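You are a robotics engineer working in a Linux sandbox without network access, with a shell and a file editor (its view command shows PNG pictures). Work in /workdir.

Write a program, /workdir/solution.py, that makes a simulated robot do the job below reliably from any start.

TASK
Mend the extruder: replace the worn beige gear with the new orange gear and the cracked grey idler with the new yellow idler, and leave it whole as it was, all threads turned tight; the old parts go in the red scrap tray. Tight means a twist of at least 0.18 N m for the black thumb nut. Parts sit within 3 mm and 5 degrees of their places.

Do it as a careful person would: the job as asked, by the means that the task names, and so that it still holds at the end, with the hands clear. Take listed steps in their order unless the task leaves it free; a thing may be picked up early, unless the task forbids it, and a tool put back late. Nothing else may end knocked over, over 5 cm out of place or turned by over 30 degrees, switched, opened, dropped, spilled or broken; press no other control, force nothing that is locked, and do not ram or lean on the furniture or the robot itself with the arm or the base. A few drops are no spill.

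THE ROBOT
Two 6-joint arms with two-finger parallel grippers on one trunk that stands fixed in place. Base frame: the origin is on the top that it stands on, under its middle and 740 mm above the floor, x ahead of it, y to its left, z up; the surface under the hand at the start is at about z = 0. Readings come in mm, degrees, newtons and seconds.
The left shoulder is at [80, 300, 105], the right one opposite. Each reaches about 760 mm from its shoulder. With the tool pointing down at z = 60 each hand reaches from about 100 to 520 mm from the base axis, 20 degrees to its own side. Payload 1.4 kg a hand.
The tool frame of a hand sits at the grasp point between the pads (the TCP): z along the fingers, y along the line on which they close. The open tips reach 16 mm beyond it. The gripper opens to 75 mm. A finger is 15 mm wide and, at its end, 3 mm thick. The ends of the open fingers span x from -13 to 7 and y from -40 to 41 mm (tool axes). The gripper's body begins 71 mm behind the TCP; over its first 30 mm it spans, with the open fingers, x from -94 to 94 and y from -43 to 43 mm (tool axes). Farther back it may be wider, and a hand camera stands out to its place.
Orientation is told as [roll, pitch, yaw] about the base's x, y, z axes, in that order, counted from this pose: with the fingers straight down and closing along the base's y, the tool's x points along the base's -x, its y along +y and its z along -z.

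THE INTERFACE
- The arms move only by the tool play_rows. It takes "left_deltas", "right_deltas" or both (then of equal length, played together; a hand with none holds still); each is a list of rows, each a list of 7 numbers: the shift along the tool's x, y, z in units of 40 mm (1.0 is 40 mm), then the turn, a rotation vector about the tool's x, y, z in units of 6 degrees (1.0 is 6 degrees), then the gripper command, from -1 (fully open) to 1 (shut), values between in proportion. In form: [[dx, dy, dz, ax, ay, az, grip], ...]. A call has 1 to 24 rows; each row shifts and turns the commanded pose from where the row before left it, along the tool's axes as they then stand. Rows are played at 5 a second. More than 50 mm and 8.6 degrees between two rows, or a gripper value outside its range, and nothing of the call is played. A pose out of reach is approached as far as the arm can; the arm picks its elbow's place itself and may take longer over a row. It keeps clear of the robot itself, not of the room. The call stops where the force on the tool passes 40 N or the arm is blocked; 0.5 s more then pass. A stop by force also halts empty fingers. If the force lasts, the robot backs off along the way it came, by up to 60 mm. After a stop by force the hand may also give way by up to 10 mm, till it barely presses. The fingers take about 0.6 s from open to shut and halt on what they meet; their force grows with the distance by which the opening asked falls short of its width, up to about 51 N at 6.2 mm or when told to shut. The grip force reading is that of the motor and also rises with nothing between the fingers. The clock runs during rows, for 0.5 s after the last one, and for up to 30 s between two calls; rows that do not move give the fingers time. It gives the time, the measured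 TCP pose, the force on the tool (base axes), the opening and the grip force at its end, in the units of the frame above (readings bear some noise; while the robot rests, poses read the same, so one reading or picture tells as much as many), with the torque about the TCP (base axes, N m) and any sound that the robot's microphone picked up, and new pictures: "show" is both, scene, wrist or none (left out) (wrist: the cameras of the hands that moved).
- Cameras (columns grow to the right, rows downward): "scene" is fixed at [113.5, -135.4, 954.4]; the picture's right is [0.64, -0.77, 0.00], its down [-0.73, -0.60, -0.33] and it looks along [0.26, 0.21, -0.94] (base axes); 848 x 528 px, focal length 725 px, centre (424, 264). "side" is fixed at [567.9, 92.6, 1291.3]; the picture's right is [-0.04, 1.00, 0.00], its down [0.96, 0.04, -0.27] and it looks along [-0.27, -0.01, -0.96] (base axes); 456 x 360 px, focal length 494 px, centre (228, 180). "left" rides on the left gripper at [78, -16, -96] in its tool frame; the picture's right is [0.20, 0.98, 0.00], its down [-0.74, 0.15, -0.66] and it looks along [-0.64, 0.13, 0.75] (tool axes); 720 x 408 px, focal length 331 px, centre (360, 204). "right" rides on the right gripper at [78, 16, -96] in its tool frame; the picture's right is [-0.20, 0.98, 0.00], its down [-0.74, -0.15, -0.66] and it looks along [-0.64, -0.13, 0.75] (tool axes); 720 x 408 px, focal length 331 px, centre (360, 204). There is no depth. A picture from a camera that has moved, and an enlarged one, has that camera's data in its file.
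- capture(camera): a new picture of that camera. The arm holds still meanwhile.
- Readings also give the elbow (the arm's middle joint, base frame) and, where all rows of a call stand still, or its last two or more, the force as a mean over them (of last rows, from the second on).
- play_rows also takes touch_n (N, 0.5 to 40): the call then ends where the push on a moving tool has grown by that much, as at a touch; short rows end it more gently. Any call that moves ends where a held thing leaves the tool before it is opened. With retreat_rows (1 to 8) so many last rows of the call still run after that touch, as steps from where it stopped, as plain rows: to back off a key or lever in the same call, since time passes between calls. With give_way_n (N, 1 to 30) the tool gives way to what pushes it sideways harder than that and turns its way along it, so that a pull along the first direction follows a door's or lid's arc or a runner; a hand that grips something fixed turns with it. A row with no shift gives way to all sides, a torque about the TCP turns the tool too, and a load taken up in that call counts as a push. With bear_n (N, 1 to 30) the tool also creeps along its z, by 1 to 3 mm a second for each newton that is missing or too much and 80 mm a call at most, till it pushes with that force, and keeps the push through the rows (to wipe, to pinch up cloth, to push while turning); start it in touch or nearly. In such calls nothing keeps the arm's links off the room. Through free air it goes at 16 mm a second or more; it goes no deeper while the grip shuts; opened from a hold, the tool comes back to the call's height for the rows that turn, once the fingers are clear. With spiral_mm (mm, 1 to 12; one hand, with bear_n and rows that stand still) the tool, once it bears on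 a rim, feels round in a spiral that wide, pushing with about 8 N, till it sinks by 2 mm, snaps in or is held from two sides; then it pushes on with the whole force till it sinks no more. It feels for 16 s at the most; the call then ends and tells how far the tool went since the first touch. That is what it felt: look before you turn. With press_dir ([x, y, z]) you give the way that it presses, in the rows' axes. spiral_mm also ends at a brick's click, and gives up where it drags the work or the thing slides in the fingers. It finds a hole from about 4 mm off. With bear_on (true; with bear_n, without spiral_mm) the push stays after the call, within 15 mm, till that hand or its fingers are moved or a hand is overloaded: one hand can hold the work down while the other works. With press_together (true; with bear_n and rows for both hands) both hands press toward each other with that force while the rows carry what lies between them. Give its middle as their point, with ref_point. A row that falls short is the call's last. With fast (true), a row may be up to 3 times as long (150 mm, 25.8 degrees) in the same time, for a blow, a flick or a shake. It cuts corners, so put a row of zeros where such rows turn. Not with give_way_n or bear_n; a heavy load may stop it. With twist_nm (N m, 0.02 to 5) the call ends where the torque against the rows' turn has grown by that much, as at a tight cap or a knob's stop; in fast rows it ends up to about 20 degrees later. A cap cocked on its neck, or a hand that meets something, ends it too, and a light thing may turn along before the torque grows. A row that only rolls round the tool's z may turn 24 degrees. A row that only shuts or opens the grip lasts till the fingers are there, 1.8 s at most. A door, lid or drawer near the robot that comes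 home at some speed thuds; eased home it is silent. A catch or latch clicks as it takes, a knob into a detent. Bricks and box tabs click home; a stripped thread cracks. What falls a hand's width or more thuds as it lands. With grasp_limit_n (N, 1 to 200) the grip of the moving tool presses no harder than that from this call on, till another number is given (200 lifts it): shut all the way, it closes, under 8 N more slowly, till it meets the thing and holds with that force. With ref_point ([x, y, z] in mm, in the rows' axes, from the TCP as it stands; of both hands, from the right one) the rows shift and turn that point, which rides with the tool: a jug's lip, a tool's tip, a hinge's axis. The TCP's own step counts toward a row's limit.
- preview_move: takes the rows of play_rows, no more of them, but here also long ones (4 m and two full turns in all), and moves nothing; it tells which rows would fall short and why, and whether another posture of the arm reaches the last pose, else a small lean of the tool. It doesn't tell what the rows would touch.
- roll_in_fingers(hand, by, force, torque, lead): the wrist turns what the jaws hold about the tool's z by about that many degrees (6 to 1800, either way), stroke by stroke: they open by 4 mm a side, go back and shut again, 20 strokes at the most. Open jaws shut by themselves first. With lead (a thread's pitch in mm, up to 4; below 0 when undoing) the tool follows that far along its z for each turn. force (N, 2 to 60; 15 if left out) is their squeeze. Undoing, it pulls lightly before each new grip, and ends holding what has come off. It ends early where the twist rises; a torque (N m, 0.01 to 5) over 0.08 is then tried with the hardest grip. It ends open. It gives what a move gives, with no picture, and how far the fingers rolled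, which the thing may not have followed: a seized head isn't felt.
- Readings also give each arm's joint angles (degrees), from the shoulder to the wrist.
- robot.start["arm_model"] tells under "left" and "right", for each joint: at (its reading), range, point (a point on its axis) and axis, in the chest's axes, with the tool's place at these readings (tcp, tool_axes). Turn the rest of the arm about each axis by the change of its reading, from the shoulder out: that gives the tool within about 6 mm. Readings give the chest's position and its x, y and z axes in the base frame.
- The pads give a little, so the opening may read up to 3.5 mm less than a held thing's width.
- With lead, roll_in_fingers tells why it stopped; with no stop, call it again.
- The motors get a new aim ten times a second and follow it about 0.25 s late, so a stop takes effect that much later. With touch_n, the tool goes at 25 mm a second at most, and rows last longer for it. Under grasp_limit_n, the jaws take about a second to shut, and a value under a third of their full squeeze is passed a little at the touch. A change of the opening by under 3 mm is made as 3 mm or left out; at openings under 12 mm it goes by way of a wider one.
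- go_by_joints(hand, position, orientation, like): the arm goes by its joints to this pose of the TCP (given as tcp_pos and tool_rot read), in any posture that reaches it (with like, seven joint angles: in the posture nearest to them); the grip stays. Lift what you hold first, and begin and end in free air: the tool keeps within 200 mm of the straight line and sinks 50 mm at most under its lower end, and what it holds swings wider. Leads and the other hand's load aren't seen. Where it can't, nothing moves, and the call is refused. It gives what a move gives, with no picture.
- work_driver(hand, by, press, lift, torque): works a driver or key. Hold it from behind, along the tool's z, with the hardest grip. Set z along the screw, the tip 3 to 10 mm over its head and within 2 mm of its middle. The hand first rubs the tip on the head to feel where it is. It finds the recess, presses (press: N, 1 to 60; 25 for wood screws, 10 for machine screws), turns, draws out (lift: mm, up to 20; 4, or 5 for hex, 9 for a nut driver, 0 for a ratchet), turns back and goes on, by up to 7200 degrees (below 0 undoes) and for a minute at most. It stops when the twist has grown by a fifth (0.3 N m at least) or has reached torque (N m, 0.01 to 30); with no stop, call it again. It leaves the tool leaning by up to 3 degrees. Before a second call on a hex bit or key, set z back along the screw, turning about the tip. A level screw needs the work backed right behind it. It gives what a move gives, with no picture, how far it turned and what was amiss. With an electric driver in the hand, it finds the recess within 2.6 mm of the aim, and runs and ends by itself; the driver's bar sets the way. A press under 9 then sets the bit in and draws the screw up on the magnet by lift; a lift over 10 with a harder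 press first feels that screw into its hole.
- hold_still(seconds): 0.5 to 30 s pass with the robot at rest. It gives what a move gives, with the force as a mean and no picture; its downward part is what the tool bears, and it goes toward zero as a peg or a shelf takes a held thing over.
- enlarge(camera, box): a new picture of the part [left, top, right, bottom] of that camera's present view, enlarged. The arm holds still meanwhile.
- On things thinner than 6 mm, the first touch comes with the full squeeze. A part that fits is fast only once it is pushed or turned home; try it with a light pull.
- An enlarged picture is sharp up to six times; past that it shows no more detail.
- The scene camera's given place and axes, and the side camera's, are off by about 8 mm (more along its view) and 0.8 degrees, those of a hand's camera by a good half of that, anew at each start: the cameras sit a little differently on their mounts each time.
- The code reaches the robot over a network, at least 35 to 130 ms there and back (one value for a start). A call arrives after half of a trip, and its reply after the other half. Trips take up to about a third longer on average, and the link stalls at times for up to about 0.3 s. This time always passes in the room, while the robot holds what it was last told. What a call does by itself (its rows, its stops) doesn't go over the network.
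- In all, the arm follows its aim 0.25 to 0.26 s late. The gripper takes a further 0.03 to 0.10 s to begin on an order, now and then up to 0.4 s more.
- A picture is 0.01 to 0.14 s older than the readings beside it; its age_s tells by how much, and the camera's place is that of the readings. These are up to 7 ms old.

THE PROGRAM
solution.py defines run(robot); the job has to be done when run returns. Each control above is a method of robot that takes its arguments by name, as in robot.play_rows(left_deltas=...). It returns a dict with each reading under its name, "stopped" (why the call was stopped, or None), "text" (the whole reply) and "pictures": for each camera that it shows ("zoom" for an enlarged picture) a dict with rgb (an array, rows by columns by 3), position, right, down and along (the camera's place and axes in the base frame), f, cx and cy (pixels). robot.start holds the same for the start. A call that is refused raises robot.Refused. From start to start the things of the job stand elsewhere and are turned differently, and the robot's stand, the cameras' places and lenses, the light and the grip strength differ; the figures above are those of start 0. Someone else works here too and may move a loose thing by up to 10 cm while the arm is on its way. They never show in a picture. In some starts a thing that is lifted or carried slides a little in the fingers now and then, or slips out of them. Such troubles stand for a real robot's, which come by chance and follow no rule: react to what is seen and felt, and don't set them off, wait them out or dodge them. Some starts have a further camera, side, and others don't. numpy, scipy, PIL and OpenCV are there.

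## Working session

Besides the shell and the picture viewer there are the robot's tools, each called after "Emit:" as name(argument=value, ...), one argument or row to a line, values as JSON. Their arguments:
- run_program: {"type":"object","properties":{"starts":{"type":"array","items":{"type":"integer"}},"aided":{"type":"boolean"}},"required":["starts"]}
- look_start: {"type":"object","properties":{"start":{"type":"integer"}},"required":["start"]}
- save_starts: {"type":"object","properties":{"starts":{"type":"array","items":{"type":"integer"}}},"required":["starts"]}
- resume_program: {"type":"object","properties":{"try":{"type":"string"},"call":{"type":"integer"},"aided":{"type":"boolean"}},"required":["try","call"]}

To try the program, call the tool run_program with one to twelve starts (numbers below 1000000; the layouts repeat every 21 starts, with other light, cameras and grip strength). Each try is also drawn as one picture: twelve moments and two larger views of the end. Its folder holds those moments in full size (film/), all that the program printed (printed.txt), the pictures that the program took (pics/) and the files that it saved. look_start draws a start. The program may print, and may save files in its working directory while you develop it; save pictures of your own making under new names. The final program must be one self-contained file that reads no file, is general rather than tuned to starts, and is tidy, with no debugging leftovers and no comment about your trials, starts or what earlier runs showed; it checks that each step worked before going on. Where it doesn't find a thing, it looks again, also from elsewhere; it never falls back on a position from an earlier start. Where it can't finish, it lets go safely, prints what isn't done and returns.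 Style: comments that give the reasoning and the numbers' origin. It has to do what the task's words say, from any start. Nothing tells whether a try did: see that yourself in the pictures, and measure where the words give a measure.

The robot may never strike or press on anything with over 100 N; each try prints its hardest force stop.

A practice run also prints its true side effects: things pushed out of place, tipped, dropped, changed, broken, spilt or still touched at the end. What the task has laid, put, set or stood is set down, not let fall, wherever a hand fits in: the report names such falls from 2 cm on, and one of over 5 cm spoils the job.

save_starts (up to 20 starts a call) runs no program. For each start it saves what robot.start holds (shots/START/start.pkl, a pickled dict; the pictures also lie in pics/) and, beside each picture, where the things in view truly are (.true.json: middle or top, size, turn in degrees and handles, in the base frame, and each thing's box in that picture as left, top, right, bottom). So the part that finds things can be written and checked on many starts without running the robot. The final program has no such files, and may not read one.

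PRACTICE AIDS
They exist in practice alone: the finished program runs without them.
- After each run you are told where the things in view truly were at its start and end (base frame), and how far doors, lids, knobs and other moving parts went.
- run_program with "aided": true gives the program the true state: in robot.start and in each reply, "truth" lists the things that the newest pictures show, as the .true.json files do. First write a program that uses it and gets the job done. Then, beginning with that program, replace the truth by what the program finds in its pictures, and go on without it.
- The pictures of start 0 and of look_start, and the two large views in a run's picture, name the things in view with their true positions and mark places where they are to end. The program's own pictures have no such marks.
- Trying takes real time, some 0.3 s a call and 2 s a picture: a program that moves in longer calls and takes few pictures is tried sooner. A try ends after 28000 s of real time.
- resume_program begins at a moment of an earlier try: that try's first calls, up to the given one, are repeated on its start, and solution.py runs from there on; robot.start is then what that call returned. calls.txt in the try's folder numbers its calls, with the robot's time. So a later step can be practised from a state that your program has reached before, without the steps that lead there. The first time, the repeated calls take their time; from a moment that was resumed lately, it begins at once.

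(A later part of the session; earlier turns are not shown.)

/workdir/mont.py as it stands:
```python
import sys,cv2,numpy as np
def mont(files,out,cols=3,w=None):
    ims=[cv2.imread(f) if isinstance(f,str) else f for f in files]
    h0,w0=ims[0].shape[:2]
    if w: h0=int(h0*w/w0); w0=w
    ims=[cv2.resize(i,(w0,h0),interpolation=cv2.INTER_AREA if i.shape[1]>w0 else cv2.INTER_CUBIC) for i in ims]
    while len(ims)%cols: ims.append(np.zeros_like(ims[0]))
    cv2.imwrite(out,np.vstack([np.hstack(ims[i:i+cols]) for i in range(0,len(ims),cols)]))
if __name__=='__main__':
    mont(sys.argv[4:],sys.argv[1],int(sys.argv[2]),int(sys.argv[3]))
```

View /workdir/v/m1.png

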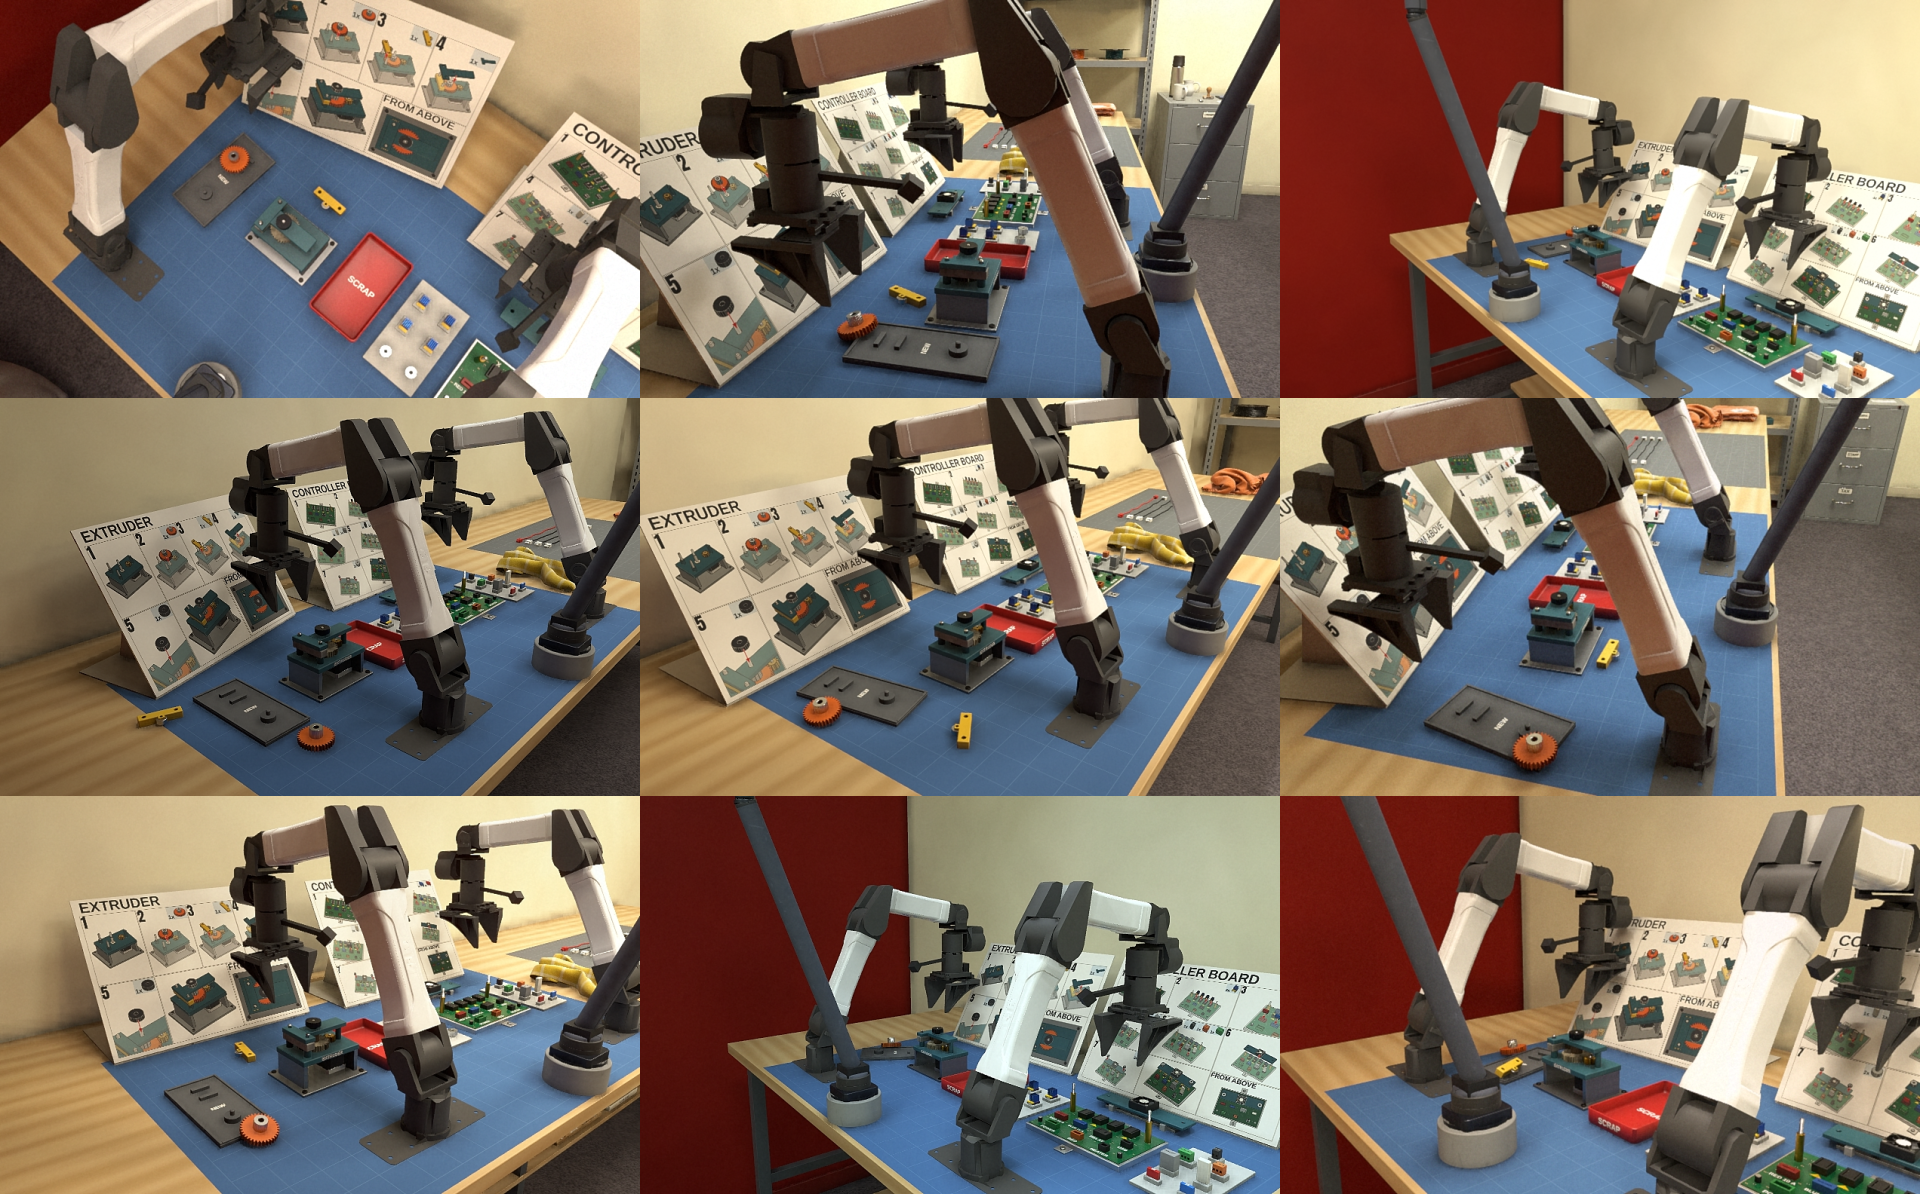

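View /workdir/v/m2.png

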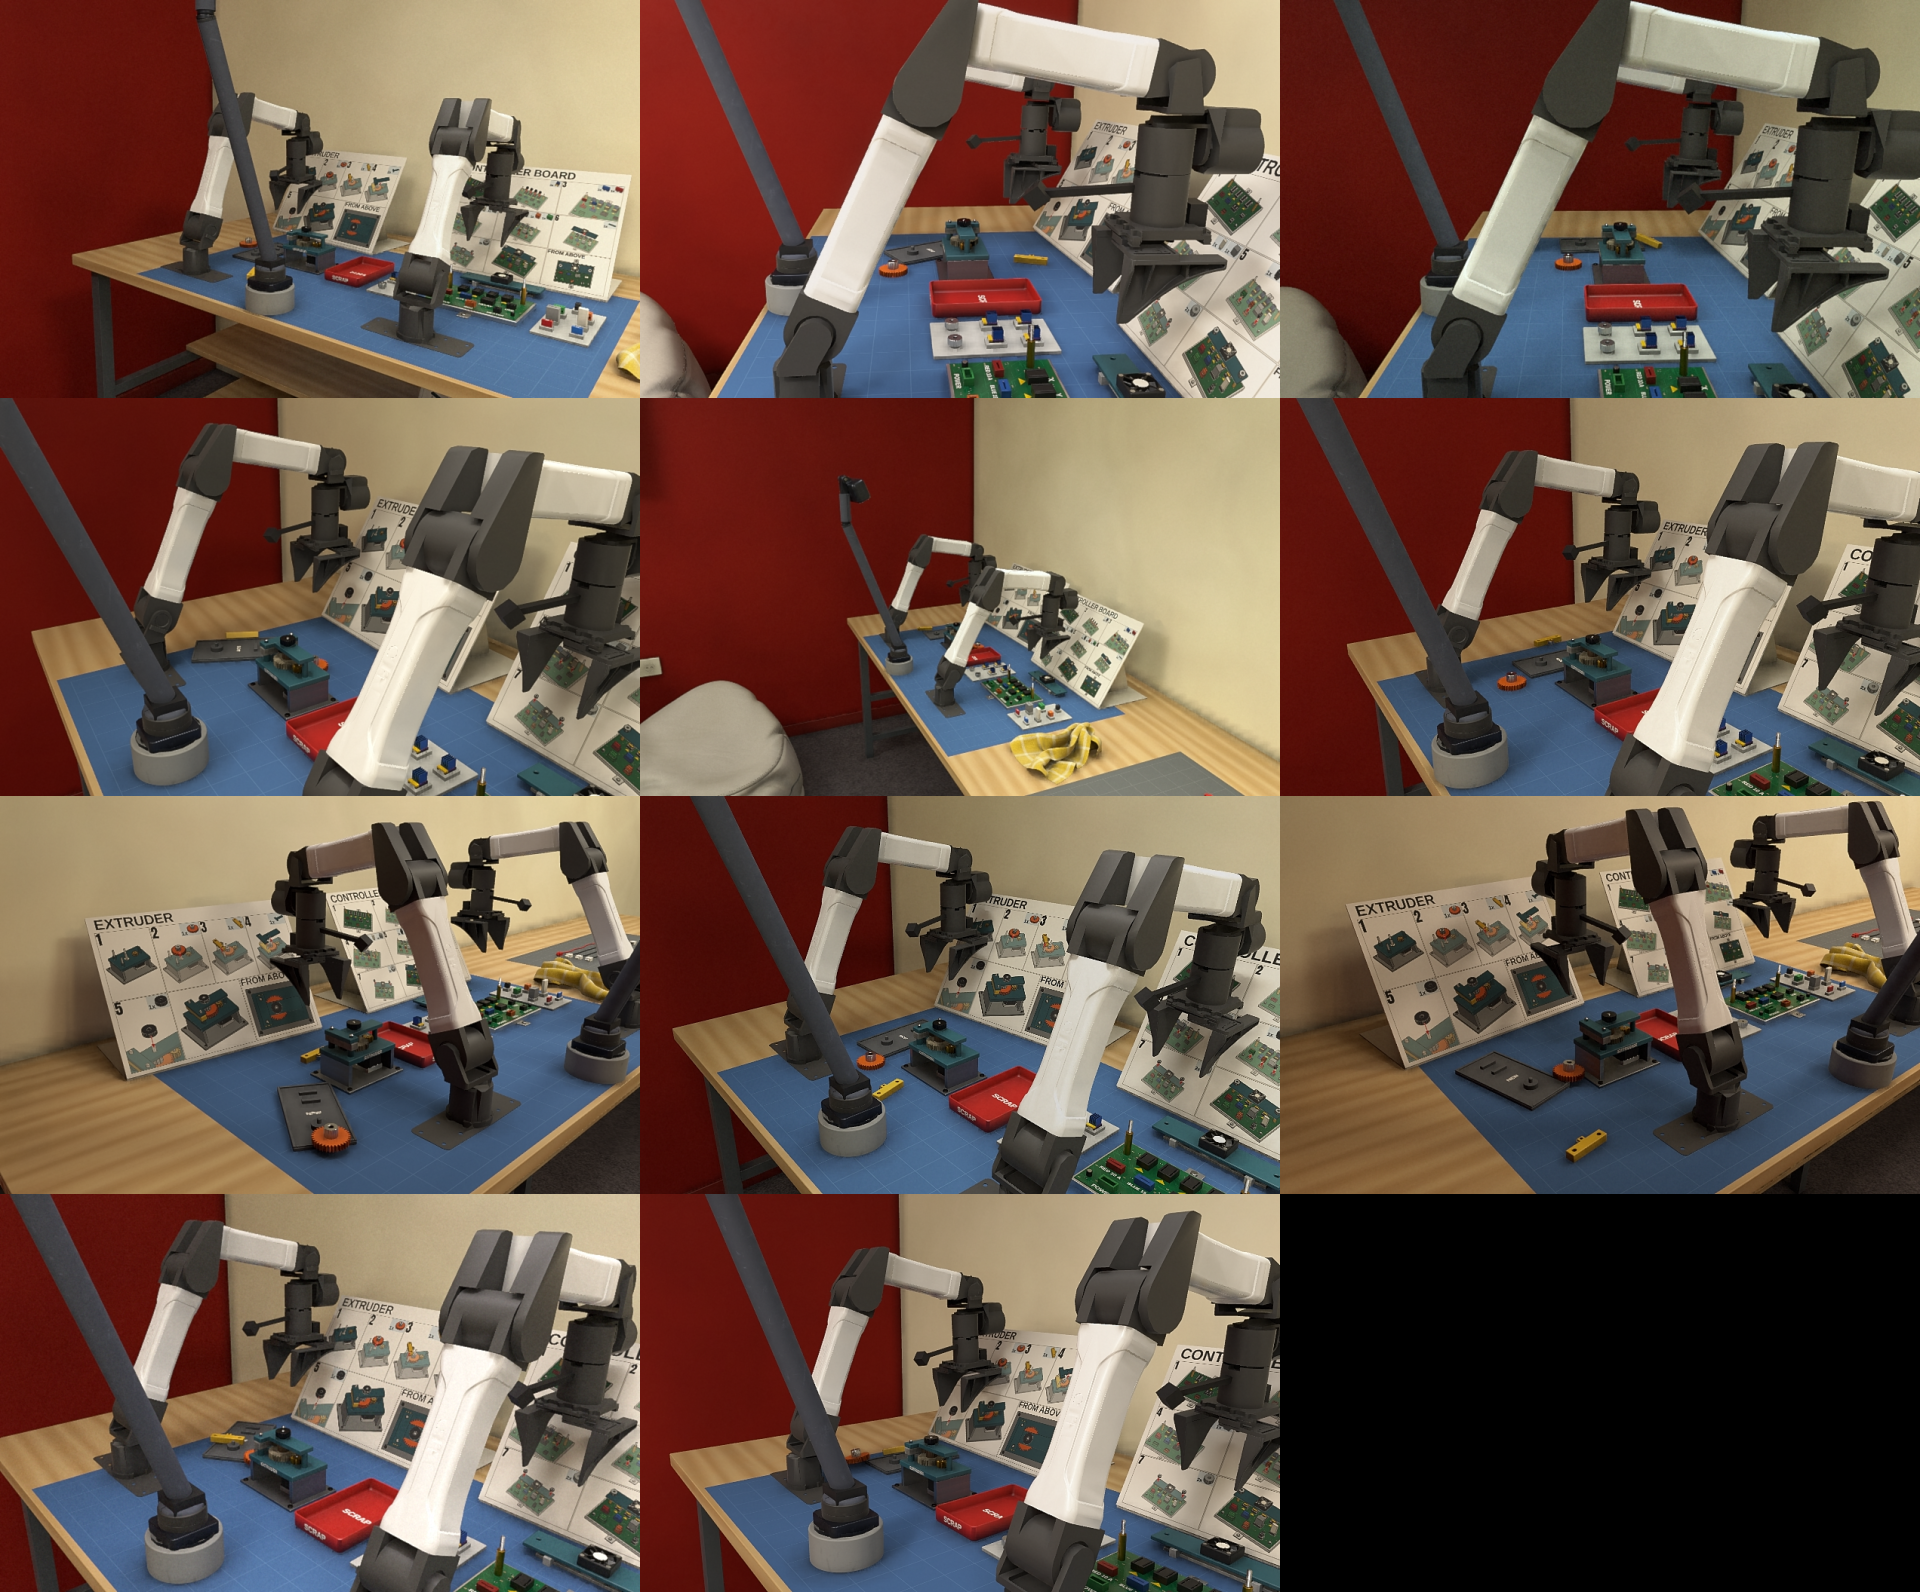

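```bash
cd /workdir; cat > solution.py <<'E'
import numpy as np
def proj(p,c):
    d=np.array(p,float)-c['position']; z=d@c['along']
    return c['cx']+c['f']*(d@c['right'])/z, c['cy']+c['f']*(d@c['down'])/z, c['f']/z
def run(robot):
    T={t['name']:t for t in robot.start['truth']}
    c=robot.start['pictures']['scene']
    n=np.array(T['black thumb nut']['centre'])
    def zoom(p,r):
        u,v,s=proj(p,c); r=r*s
        b=[max(0,int(u-r*1.3)),max(0,int(v-r)),min(848,int(u+r*1.3)),min(528,int(v+r))]
        try:
            o=robot.enlarge(camera='scene',box=b)
            print({k:(v if k!='rgb' else v.shape) for k,v in o['pictures']['zoom'].items()}, o.keys())
        except Exception as e: print(e)
    zoom(n+[0,-10,-35],80)
    zoom(T['orange gear']['centre'],45)
    zoom(T['yellow idler']['centre'],45)
    zoom(n+[290,130,100],130)
    zoom(n+[290,-70,100],130)
E
```

```text
(no output)
```

Emit:
run_program(
  starts=[0,3,1],
  aided=true,
)

```text
start 0: the program ran to its end; ended at 0 s after 5 calls; force stops 0; side effects: none; picture: runs/002_start0/film.png
truly, at the start (base frame, mm): orange gear middle [329.0, 250.0, 24.0], turned 66.0 degrees; yellow idler middle [376.0, 65.0, 6.0], turned 178.0 degrees; extruder cover middle [280.0, 70.0, 84.0], turned -90.0 degrees; black thumb nut middle [280.0, 80.0, 94.0], turned -90.0 degrees; worn beige gear middle [280.0, 80.0, 67.0], turned -90.0 degrees; cracked grey idler middle [280.0, 105.0, 73.0], turned -90.0 degrees; red scrap tray top [295.0, -78.0, 4.0], turned -90.0 degrees; stepper driver middle [340.0, -228.0, 18.0], turned -90.0 degrees; fan bridge middle [425.0, -380.0, 23.0], turned -90.0 degrees; bridge rest middle [425.0, -380.0, 6.0], turned -90.0 degrees; stepper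 driver middle [290.0, -228.0, 18.0], turned -90.0 degrees; spares board middle [291.0, 244.0, 11.0], turned -95.0 degrees; stepper driver middle [340.0, -176.0, 18.0], turned -90.0 degrees; driver holder middle [290.0, -202.0, 6.0], turned -90.0 degrees; stepper driver middle [290.0, -176.0, 18.0], turned -90.0 degrees; controller leaflet middle [579.0, -380.0, 133.0], turned -90.0 degrees
truly, at the end (base frame, mm): orange gear middle [329.0, 250.0, 24.0], turned 66.0 degrees; yellow idler middle [376.0, 65.0, 6.0], turned 178.0 degrees; extruder cover middle [280.0, 70.0, 84.0], turned -90.0 degrees; black thumb nut middle [280.0, 80.0, 94.0], turned -90.0 degrees; worn beige gear middle [280.0, 80.0, 67.0], turned -90.0 degrees; cracked grey idler middle [280.0, 105.0, 73.0], turned -90.0 degrees; red scrap tray top [295.0, -78.0, 4.0], turned -90.0 degrees; stepper driver middle [340.0, -228.0, 18.0], turned -90.0 degrees; fan bridge middle [425.0, -380.0, 23.0], turned -90.0 degrees; bridge rest middle [425.0, -380.0, 6.0], turned -90.0 degrees; stepper driver middle [290.0, -228.0, 18.0], turned -90.0 degrees; spares board middle [291.0, 244.0, 11.0], turned -95.0 degrees; stepper driver middle [340.0, -176.0, 18.0], turned -90.0 degrees; driver holder middle [290.0, -202.0, 6.0], turned -90.0 degrees; stepper driver middle [290.0, -176.0, 18.0], turned -90.0 degrees; controller leaflet middle [579.0, -380.0, 133.0], turned -90.0 degrees
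{'position': array([ 113.5, -135.4,  954.4]), 'right': array([ 0.6388, -0.7694,  0.    ]), 'down': array([-0.7258, -0.6026, -0.3319]), 'along': array([ 0.2553,  0.212 , -0.9433]), 'f': 3063.8, 'cx': 597.2, 'cy': 92.9, 'age_s': 0.03, 'rgb': (528, 848, 3)} dict_keys(['stopped', 'text', '4.22 times; it has an f, cx and cy of its own', 'truth', 'pictures'])
{'position': array([ 113.5, -135.4,  954.4]), 'right': array([ 0.6388, -0.7694,  0.    ]), 'down': array([-0.7258, -0.6026, -0.3319]), 'along': array([ 0.2553,  0.212 , -0.9433]), 'f': 5891.9, 'cx': 1350.0, 'cy': 731.1, 'age_s': 0.044, 'rgb': (528, 848, 3)} dict_keys(['stopped', 'text', '8.12 times; it has an f, cx and cy of its own', 'truth', 'pictures'])
{'position': array([ 113.5, -135.4,  954.4]), 'right': array([ 0.6388, -0.7694,  0.    ]), 'down': array([-0.7258, -0.6026, -0.3319]), 'along': array([ 0.2553,  0.212 , -0.9433]), 'f': 5891.9, 'cx': 346.8, 'cy': 243.7, 'age_s': 0.024, 'rgb': (528, 848, 3)} dict_keys(['stopped', 'text', '8.12 times; it has an f, cx and cy of its own', 'truth', 'pictures'])
{'position': array([ 113.5, -135.4,  954.4]), 'right': array([ 0.6388, -0.7694,  0.    ]), 'down': array([-0.7258, -0.6026, -0.3319]), 'along': array([ 0.2553,  0.212 , -0.9433]), 'f': 2278.1, 'cx': 361.2, 'cy': 829.2, 'age_s': 0.038, 'rgb': (528, 848, 3)} dict_keys(['stopped', 'text', '3.14 times; it has an f, cx and cy of its own', 'truth', 'pictures'])
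{'position': array([ 113.5, -135.4,  954.4]), 'right': array([ 0.6388, -0.7694,  0.    ]), 'down': array([-0.7258, -0.6026, -0.3319]), 'along': array([ 0.2553,  0.212 , -0.9433]), 'f': 1756.8, 'cx': 59.5, 'cy': 603.1, 'age_s': 0.052, 'rgb': (528, 848, 3)} dict_keys(['stopped', 'text', '2.42 times; it has an f, cx and cy of its own', 'truth', 'pictures'])

start 3: the program ran to its end; ended at 0 s after 5 calls; force stops 0; side effects: none; picture: runs/002_start3/film.png
truly, at the start (base frame, mm): orange gear middle [164.0, 465.0, 12.0], turned 23.0 degrees; yellow idler middle [370.0, 591.0, 6.0], turned 160.0 degrees; extruder cover middle [280.0, 320.0, 84.0], turned -90.0 degrees; black thumb nut middle [280.0, 330.0, 94.0], turned -90.0 degrees; worn beige gear middle [280.0, 330.0, 67.0], turned -90.0 degrees; cracked grey idler middle [280.0, 355.0, 73.0], turned -90.0 degrees; red scrap tray top [295.0, 172.0, 4.0], turned -90.0 degrees; black terminal plug middle [354.0, -308.0, 18.0], turned -90.0 degrees; motor pinion middle [280.0, 295.0, 60.0], turned to 0.0 degrees (shut 0.0, open 360.0); green terminal plug middle [312.0, -282.0, 18.0], turned -90.0 degrees; orange terminal plug middle [312.0, -334.0, 18.0], turned -90.0 degrees; plug holder middle [290.0, -308.0, 8.0], turned -90.0 degrees; grey relay middle [268.0, -282.0, 23.0], turned -90.0 degrees; memory stick middle [268.0, -334.0, 28.0], turned -90.0 degrees; extruder leaflet middle [574.0, 381.0, 133.0], turned -76.0 degrees; red scrap tray middle [295.0, 172.0, 12.0], turned -90.0 degrees
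truly, at the end (base frame, mm): orange gear middle [164.0, 465.0, 12.0], turned 23.0 degrees; yellow idler middle [370.0, 591.0, 6.0], turned 160.0 degrees; extruder cover middle [280.0, 320.0, 84.0], turned -90.0 degrees; black thumb nut middle [280.0, 330.0, 94.0], turned -90.0 degrees; worn beige gear middle [280.0, 330.0, 67.0], turned -90.0 degrees; cracked grey idler middle [280.0, 355.0, 73.0], turned -90.0 degrees; red scrap tray top [295.0, 172.0, 4.0], turned -90.0 degrees; black terminal plug middle [354.0, -308.0, 18.0], turned -90.0 degrees; motor pinion middle [280.0, 295.0, 60.0], turned to 0.0 degrees (shut 0.0, open 360.0); green terminal plug middle [312.0, -282.0, 18.0], turned -90.0 degrees; orange terminal plug middle [312.0, -334.0, 18.0], turned -90.0 degrees; plug holder middle [290.0, -308.0, 8.0], turned -90.0 degrees; grey relay middle [268.0, -282.0, 23.0], turned -90.0 degrees; memory stick middle [268.0, -334.0, 28.0], turned -90.0 degrees; extruder leaflet middle [574.0, 381.0, 133.0], turned -76.0 degrees; red scrap tray middle [295.0, 172.0, 12.0], turned -90.0 degrees
truly, parts that move: motor pinion turns from 0 (shut) to 360 (open) degrees: 0 at the start, 0 to 0 on the way, 0 at the end
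{'position': array([-297.7,  924.5,  447.7]), 'right': array([-0.7227, -0.6912,  0.    ]), 'down': array([-0.2348,  0.2455, -0.9405]), 'along': array([ 0.6501, -0.6797, -0.3397]), 'f': 3039.5, 'cx': 424.0, 'cy': -4.2, 'age_s': 0.104, 'rgb': (528, 848, 3)} dict_keys(['stopped', 'text', '4.19 times; it has an f, cx and cy of its own', 'truth', 'pictures'])
{'position': array([-297.7,  924.5,  447.7]), 'right': array([-0.7227, -0.6912,  0.    ]), 'down': array([-0.2348,  0.2455, -0.9405]), 'along': array([ 0.6501, -0.6797, -0.3397]), 'f': 4453.2, 'cx': 522.2, 'cy': -835.0, 'age_s': 0.098, 'rgb': (528, 848, 3)} dict_keys(['stopped', 'text', '6.14 times; it has an f, cx and cy of its own', 'truth', 'pictures'])
{'position': array([-297.7,  924.5,  447.7]), 'right': array([-0.7227, -0.6912,  0.    ]), 'down': array([-0.2348,  0.2455, -0.9405]), 'along': array([ 0.6501, -0.6797, -0.3397]), 'f': 4728.1, 'cx': 1897.2, 'cy': -762.7, 'age_s': 0.092, 'rgb': (528, 848, 3)} dict_keys(['stopped', 'text', '6.52 times; it has an f, cx and cy of its own', 'truth', 'pictures'])
{'position': array([-297.7,  924.5,  447.7]), 'right': array([-0.7227, -0.6912,  0.    ]), 'down': array([-0.2348,  0.2455, -0.9405]), 'along': array([ 0.6501, -0.6797, -0.3397]), 'f': 1954.0, 'cx': 1043.6, 'cy': 425.6, 'age_s': 0.118, 'rgb': (528, 848, 3)} dict_keys(['stopped', 'text', '2.69 times; it has an f, cx and cy of its own', 'truth', 'pictures'])
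{'position': array([-297.7,  924.5,  447.7]), 'right': array([-0.7227, -0.6912,  0.    ]), 'down': array([-0.2348,  0.2455, -0.9405]), 'along': array([ 0.6501, -0.6797, -0.3397]), 'f': 2239.6, 'cx': 766.7, 'cy': 524.9, 'age_s': 0.112, 'rgb': (528, 848, 3)} dict_keys(['stopped', 'text', '3.09 times; it has an f, cx and cy of its own', 'truth', 'pictures'])

start 1: the program ran to its end; ended at 0 s after 5 calls; force stops 0; side effects: none; picture: runs/002_start1/film.png
truly, at the start (base frame, mm): orange gear middle [411.0, 230.0, 19.0], turned 24.0 degrees; yellow idler middle [378.0, 127.0, 6.0], turned 62.0 degrees; extruder cover middle [280.0, 120.0, 84.0], turned -90.0 degrees; black thumb nut middle [280.0, 130.0, 94.0], turned -90.0 degrees; worn beige gear middle [280.0, 130.0, 67.0], turned -90.0 degrees; cracked grey idler middle [280.0, 155.0, 73.0], turned -90.0 degrees; red scrap tray top [295.0, -28.0, 4.0], turned -90.0 degrees; fan bridge middle [425.0, -330.0, 23.0], turned -90.0 degrees; bridge rest middle [425.0, -330.0, 6.0], turned -90.0 degrees; spares board middle [312.0, 252.0, 11.0], turned -91.0 degrees; stepper driver middle [340.0, -178.0, 18.0], turned -90.0 degrees; controller leaflet middle [579.0, -330.0, 133.0], turned -90.0 degrees; stepper driver middle [290.0, -178.0, 18.0], turned -90.0 degrees; stepper driver middle [340.0, -126.0, 18.0], turned -90.0 degrees; driver holder middle [290.0, -152.0, 6.0], turned -90.0 degrees; stepper driver middle [290.0, -126.0, 18.0], turned -90.0 degrees
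truly, at the end (base frame, mm): orange gear middle [411.0, 230.0, 19.0], turned 24.0 degrees; yellow idler middle [378.0, 127.0, 6.0], turned 62.0 degrees; extruder cover middle [280.0, 120.0, 84.0], turned -90.0 degrees; black thumb nut middle [280.0, 130.0, 94.0], turned -90.0 degrees; worn beige gear middle [280.0, 130.0, 67.0], turned -90.0 degrees; cracked grey idler middle [280.0, 155.0, 73.0], turned -90.0 degrees; red scrap tray top [295.0, -28.0, 4.0], turned -90.0 degrees; fan bridge middle [425.0, -330.0, 23.0], turned -90.0 degrees; bridge rest middle [425.0, -330.0, 6.0], turned -90.0 degrees; spares board middle [312.0, 252.0, 11.0], turned -91.0 degrees; stepper driver middle [340.0, -178.0, 18.0], turned -90.0 degrees; controller leaflet middle [579.0, -330.0, 133.0], turned -90.0 degrees; stepper driver middle [290.0, -178.0, 18.0], turned -90.0 degrees; stepper driver middle [340.0, -126.0, 18.0], turned -90.0 degrees; driver holder middle [290.0, -152.0, 6.0], turned -90.0 degrees; stepper driver middle [290.0, -126.0, 18.0], turned -90.0 degrees
{'position': array([131.6, 828.3, 384.4]), 'right': array([-0.9746, -0.224 ,  0.    ]), 'down': array([-0.0675,  0.2937, -0.9535]), 'along': array([ 0.2136, -0.9293, -0.3013]), 'f': 2605.3, 'cx': 379.1, 'cy': -39.5, 'age_s': 0.043, 'rgb': (528, 848, 3)} dict_keys(['stopped', 'text', '3.59 times; it has an f, cx and cy of its own', 'truth', 'pictures'])
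{'position': array([131.6, 828.3, 384.4]), 'right': array([-0.9746, -0.224 ,  0.    ]), 'down': array([-0.0675,  0.2937, -0.9535]), 'along': array([ 0.2136, -0.9293, -0.3013]), 'f': 4255.3, 'cx': 1236.5, 'cy': -633.6, 'age_s': 0.033, 'rgb': (528, 848, 3)} dict_keys(['stopped', 'text', '5.87 times; it has an f, cx and cy of its own', 'truth', 'pictures'])
{'position': array([131.6, 828.3, 384.4]), 'right': array([-0.9746, -0.224 ,  0.    ]), 'down': array([-0.0675,  0.2937, -0.9535]), 'along': array([ 0.2136, -0.9293, -0.3013]), 'f': 4787.2, 'cx': 912.4, 'cy': -541.2, 'age_s': 0.023, 'rgb': (528, 848, 3)} dict_keys(['stopped', 'text', '6.60 times; it has an f, cx and cy of its own', 'truth', 'pictures'])
{'position': array([131.6, 828.3, 384.4]), 'right': array([-0.9746, -0.224 ,  0.    ]), 'down': array([-0.0675,  0.2937, -0.9535]), 'along': array([ 0.2136, -0.9293, -0.3013]), 'f': 1382.6, 'cx': 808.2, 'cy': 295.5, 'age_s': 0.036, 'rgb': (528, 848, 3)} dict_keys(['stopped', 'text', '1.91 times; it has an f, cx and cy of its own', 'truth', 'pictures'])
{'position': array([131.6, 828.3, 384.4]), 'right': array([-0.9746, -0.224 ,  0.    ]), 'down': array([-0.0675,  0.2937, -0.9535]), 'along': array([ 0.2136, -0.9293, -0.3013]), 'f': 1756.8, 'cx': 943.5, 'cy': 414.2, 'age_s': 0.026, 'rgb': (528, 848, 3)} dict_keys(['stopped', 'text', '2.42 times; it has an f, cx and cy of its own', 'truth', 'pictures'])
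```

```bash
cd /workdir; ls runs/002_start0 runs/002_start0/pics; cat runs/002_start0/calls.txt; python3 mont.py v/m1.png 2 848 runs/002_start0/pics/00[1-5]*zoom.png runs/002_start1/pics/001*zoom.png;  python3 mont.py v/m2.png 2 848 runs/002_start3/pics/00[1-5]*zoom.png runs/002_start1/pics/003*zoom.png
```

```text
runs/002_start0:
calls.txt
film
film.png
pics
printed.txt
solution.py

runs/002_start0/pics:
000_left.json
000_left.png
000_right.json
000_right.png
000_scene.json
000_scene.png
000_side.json
000_side.png
001_zoom.json
001_zoom.png
002_zoom.json
002_zoom.png
003_zoom.json
003_zoom.png
004_zoom.json
004_zoom.png
005_zoom.json
005_zoom.png
1 0.1 s enlarge
2 0.2 s enlarge
3 0.2 s enlarge
4 0.3 s enlarge
5 0.4 s enlarge
```

View /workdir/v/m1.png

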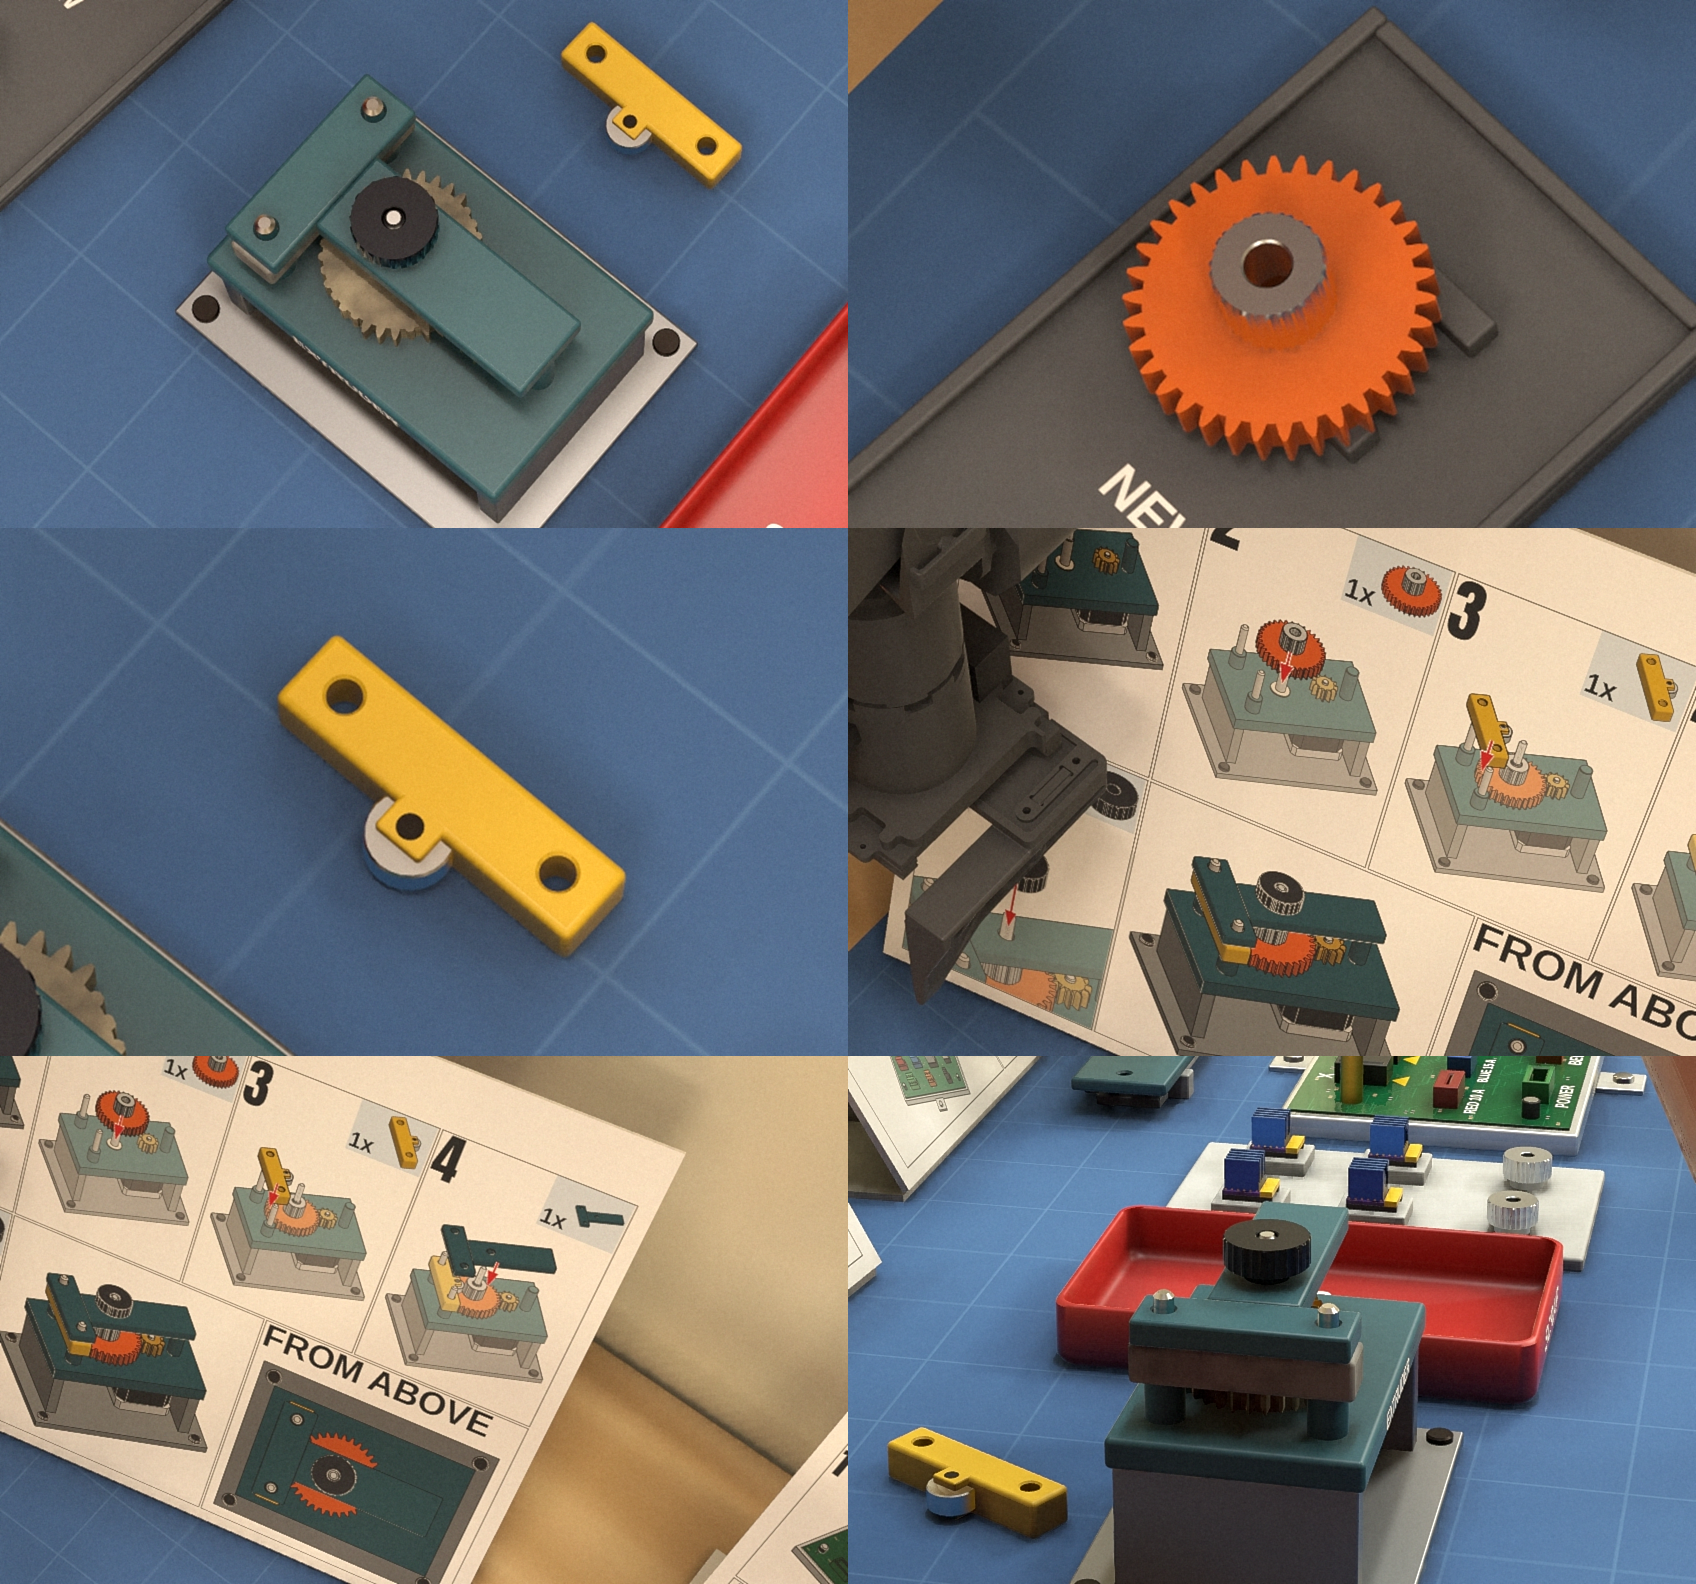

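View /workdir/v/m2.png

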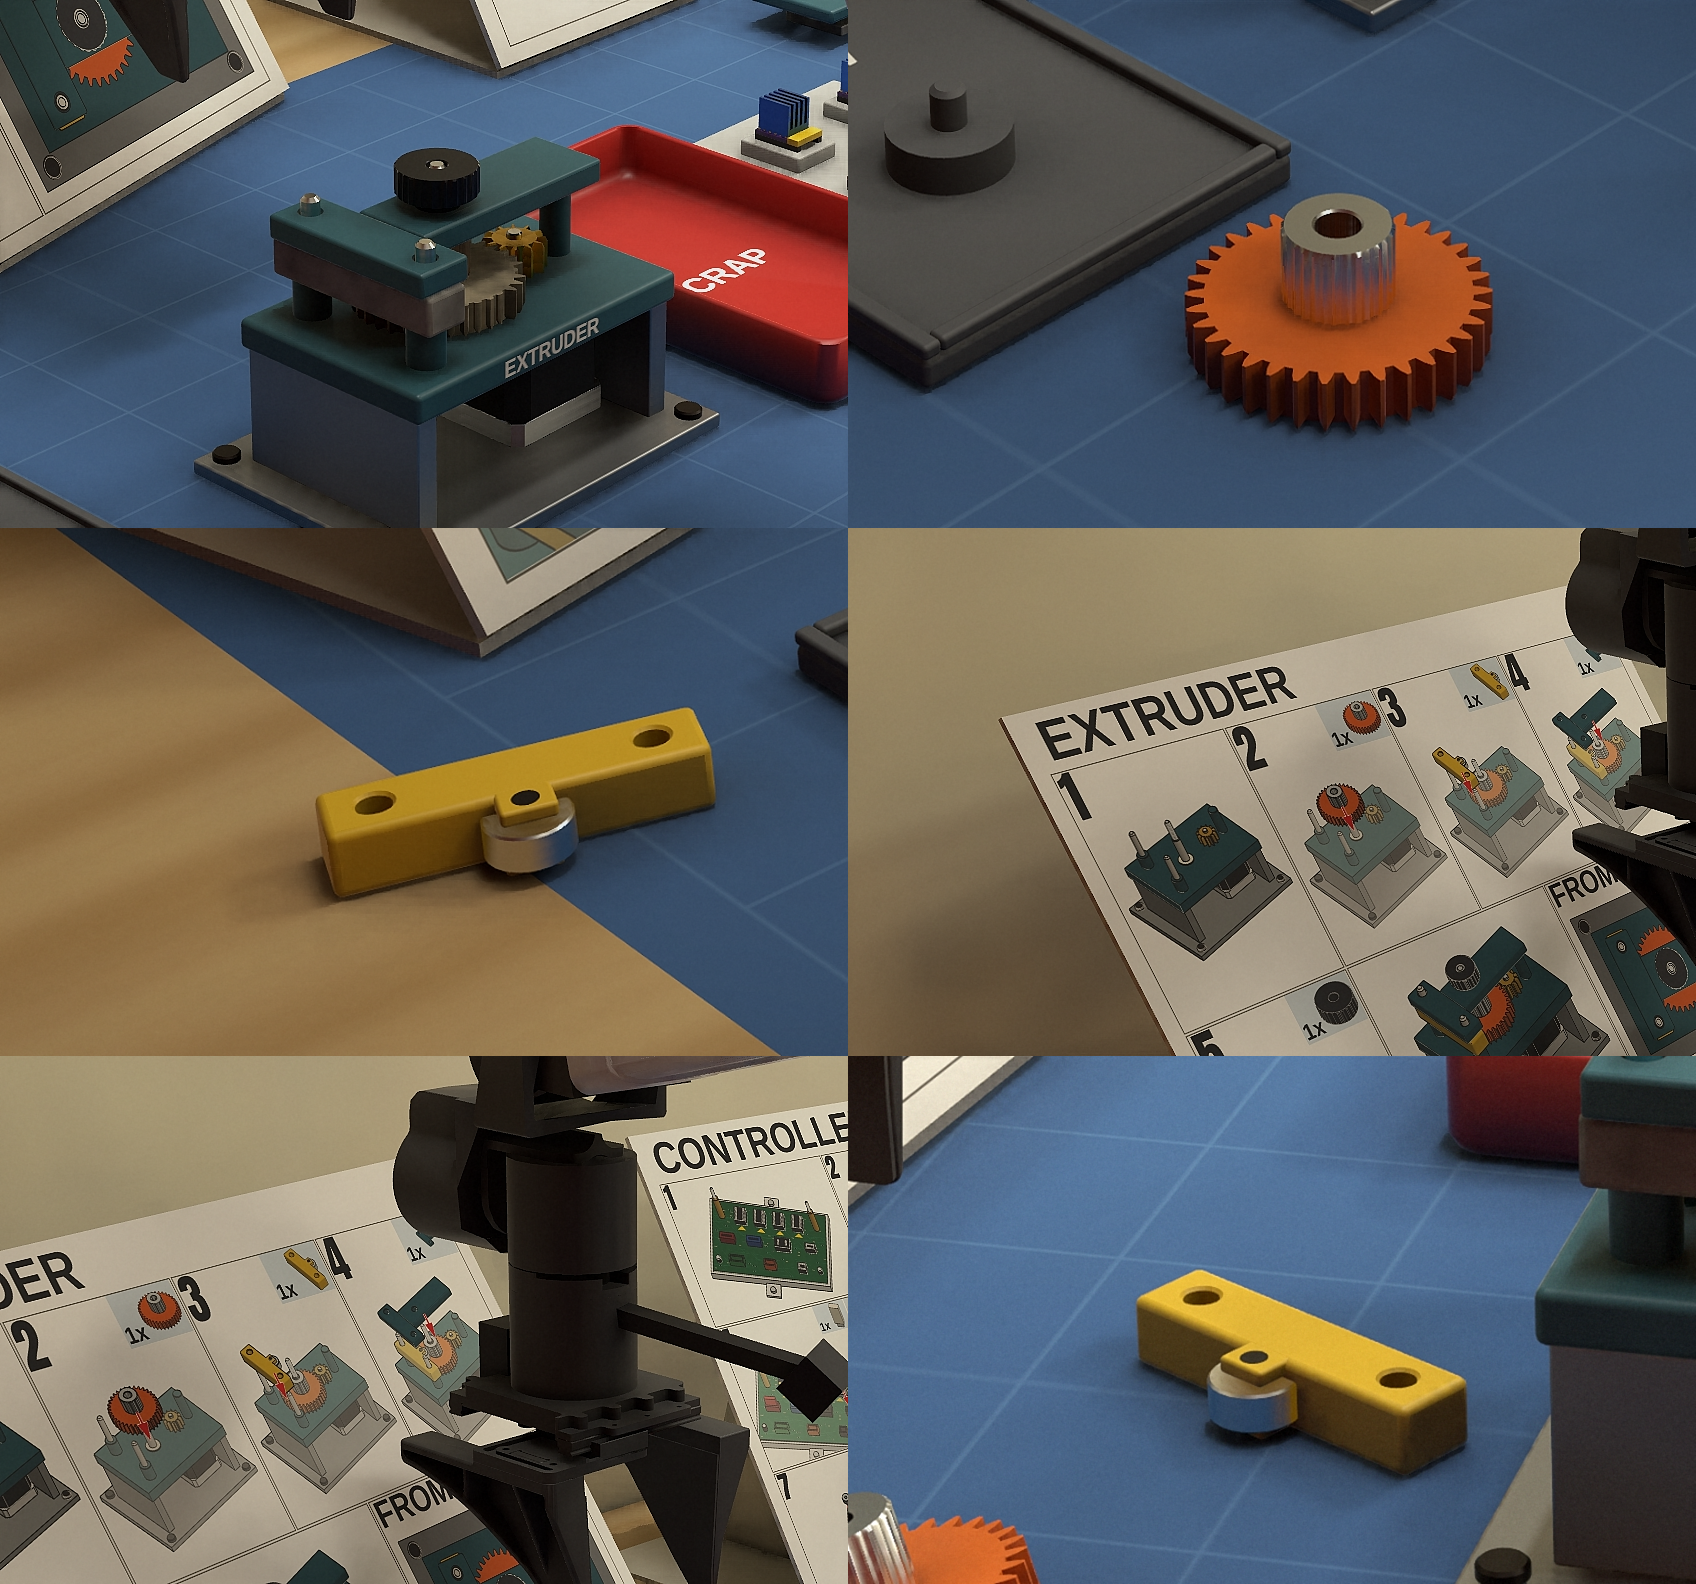

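```bash
cd /workdir
cat > solution.py <<'E'
import numpy as np, pickle, os, time
from scipy.spatial.transform import Rotation as Rot
D=np.diag([-1.,1,-1])
def rpy(r,p,y): return Rot.from_euler('xyz',[r,p,y],degrees=True).as_matrix()@D
def run(robot):
    print(os.getcwd(), os.listdir('.'), os.path.exists('/workdir/mont.py'), dir(robot))
    T={t['name']:t for t in robot.start['truth']}
    n=np.array(T['black thumb nut']['centre']); n[2]=0
    st={'r':robot.start}
    st['p']=np.array(robot.start['left_tcp_pos']); st['R']=rpy(*robot.start['left_tool_rot'])
    log=[]
    def rec(r,tag):
        st['r']=r
        e=np.array(r['left_tcp_pos'])-st['p']
        er=Rot.from_matrix(rpy(*r['left_tool_rot'])@st['R'].T).as_rotvec(degrees=True)
        print(tag,'t',r['time'],'cmd',st['p'].round(1),'err',e.round(1),er.round(1),'F',r['left_force'],'q',r['left_joint angles'],r['stopped'])
        log.append((tag,st['p'].copy(),st['R'].copy(),r))
    def go(p,R,tag,show=None,grip=-1,still=0):
        p=np.array(p,float)
        rv=Rot.from_matrix(st['R'].T@R).as_rotvec(degrees=True)
        k=int(max(1,np.ceil(np.linalg.norm(p-st['p'])/25),np.ceil(np.linalg.norm(rv)/7)))
        rows=[];Rc=st['R']
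        for i in range(k):
            rows.append(list(Rc.T@(p-st['p'])/k/40)+list(rv/k/6)+[grip]); Rc=Rc@Rot.from_rotvec(rv/k,degrees=True).as_matrix()
        rows+=[[0]*6+[grip]]*still
        st['p'],st['R']=p,R
        kw={'show':show} if show else {}
        rec(robot.play_rows(left_deltas=rows,**kw),tag)
    go(st['p'],st['R'],'zero'); print(st['r']['text'])
    go(st['p'],st['R'],'zero')
    go([330,294,200],rpy(0,0,0),'up','wrist'); print(st['r']['text'])
    go(st['p'],st['R'],'zero')
    go(st['p'],st['R'],'zero',still=5)
    go(n+[20,0,200],rpy(0,0,0),'over','wrist')
    go(n+[10,0,140],rpy(0,0,0),'over','wrist')
    for ax in range(3):
        for s in [1]*6+[-1]*10+[1]*4:
            d=np.zeros(3);d[ax]=s
            go(st['p']+d,st['R'],f'step{ax} {s}')
    go(n+[0,0,140],rpy(0,0,-45),'y-45','wrist')
    go(n+[0,0,140],rpy(0,0,-90),'y-90','wrist')
    go(n+[0,0,140],rpy(0,0,-90),'shut','both',grip=1,still=3)
    pickle.dump(log,open('log.pkl','wb'))
E
```

```text
(no output)
```

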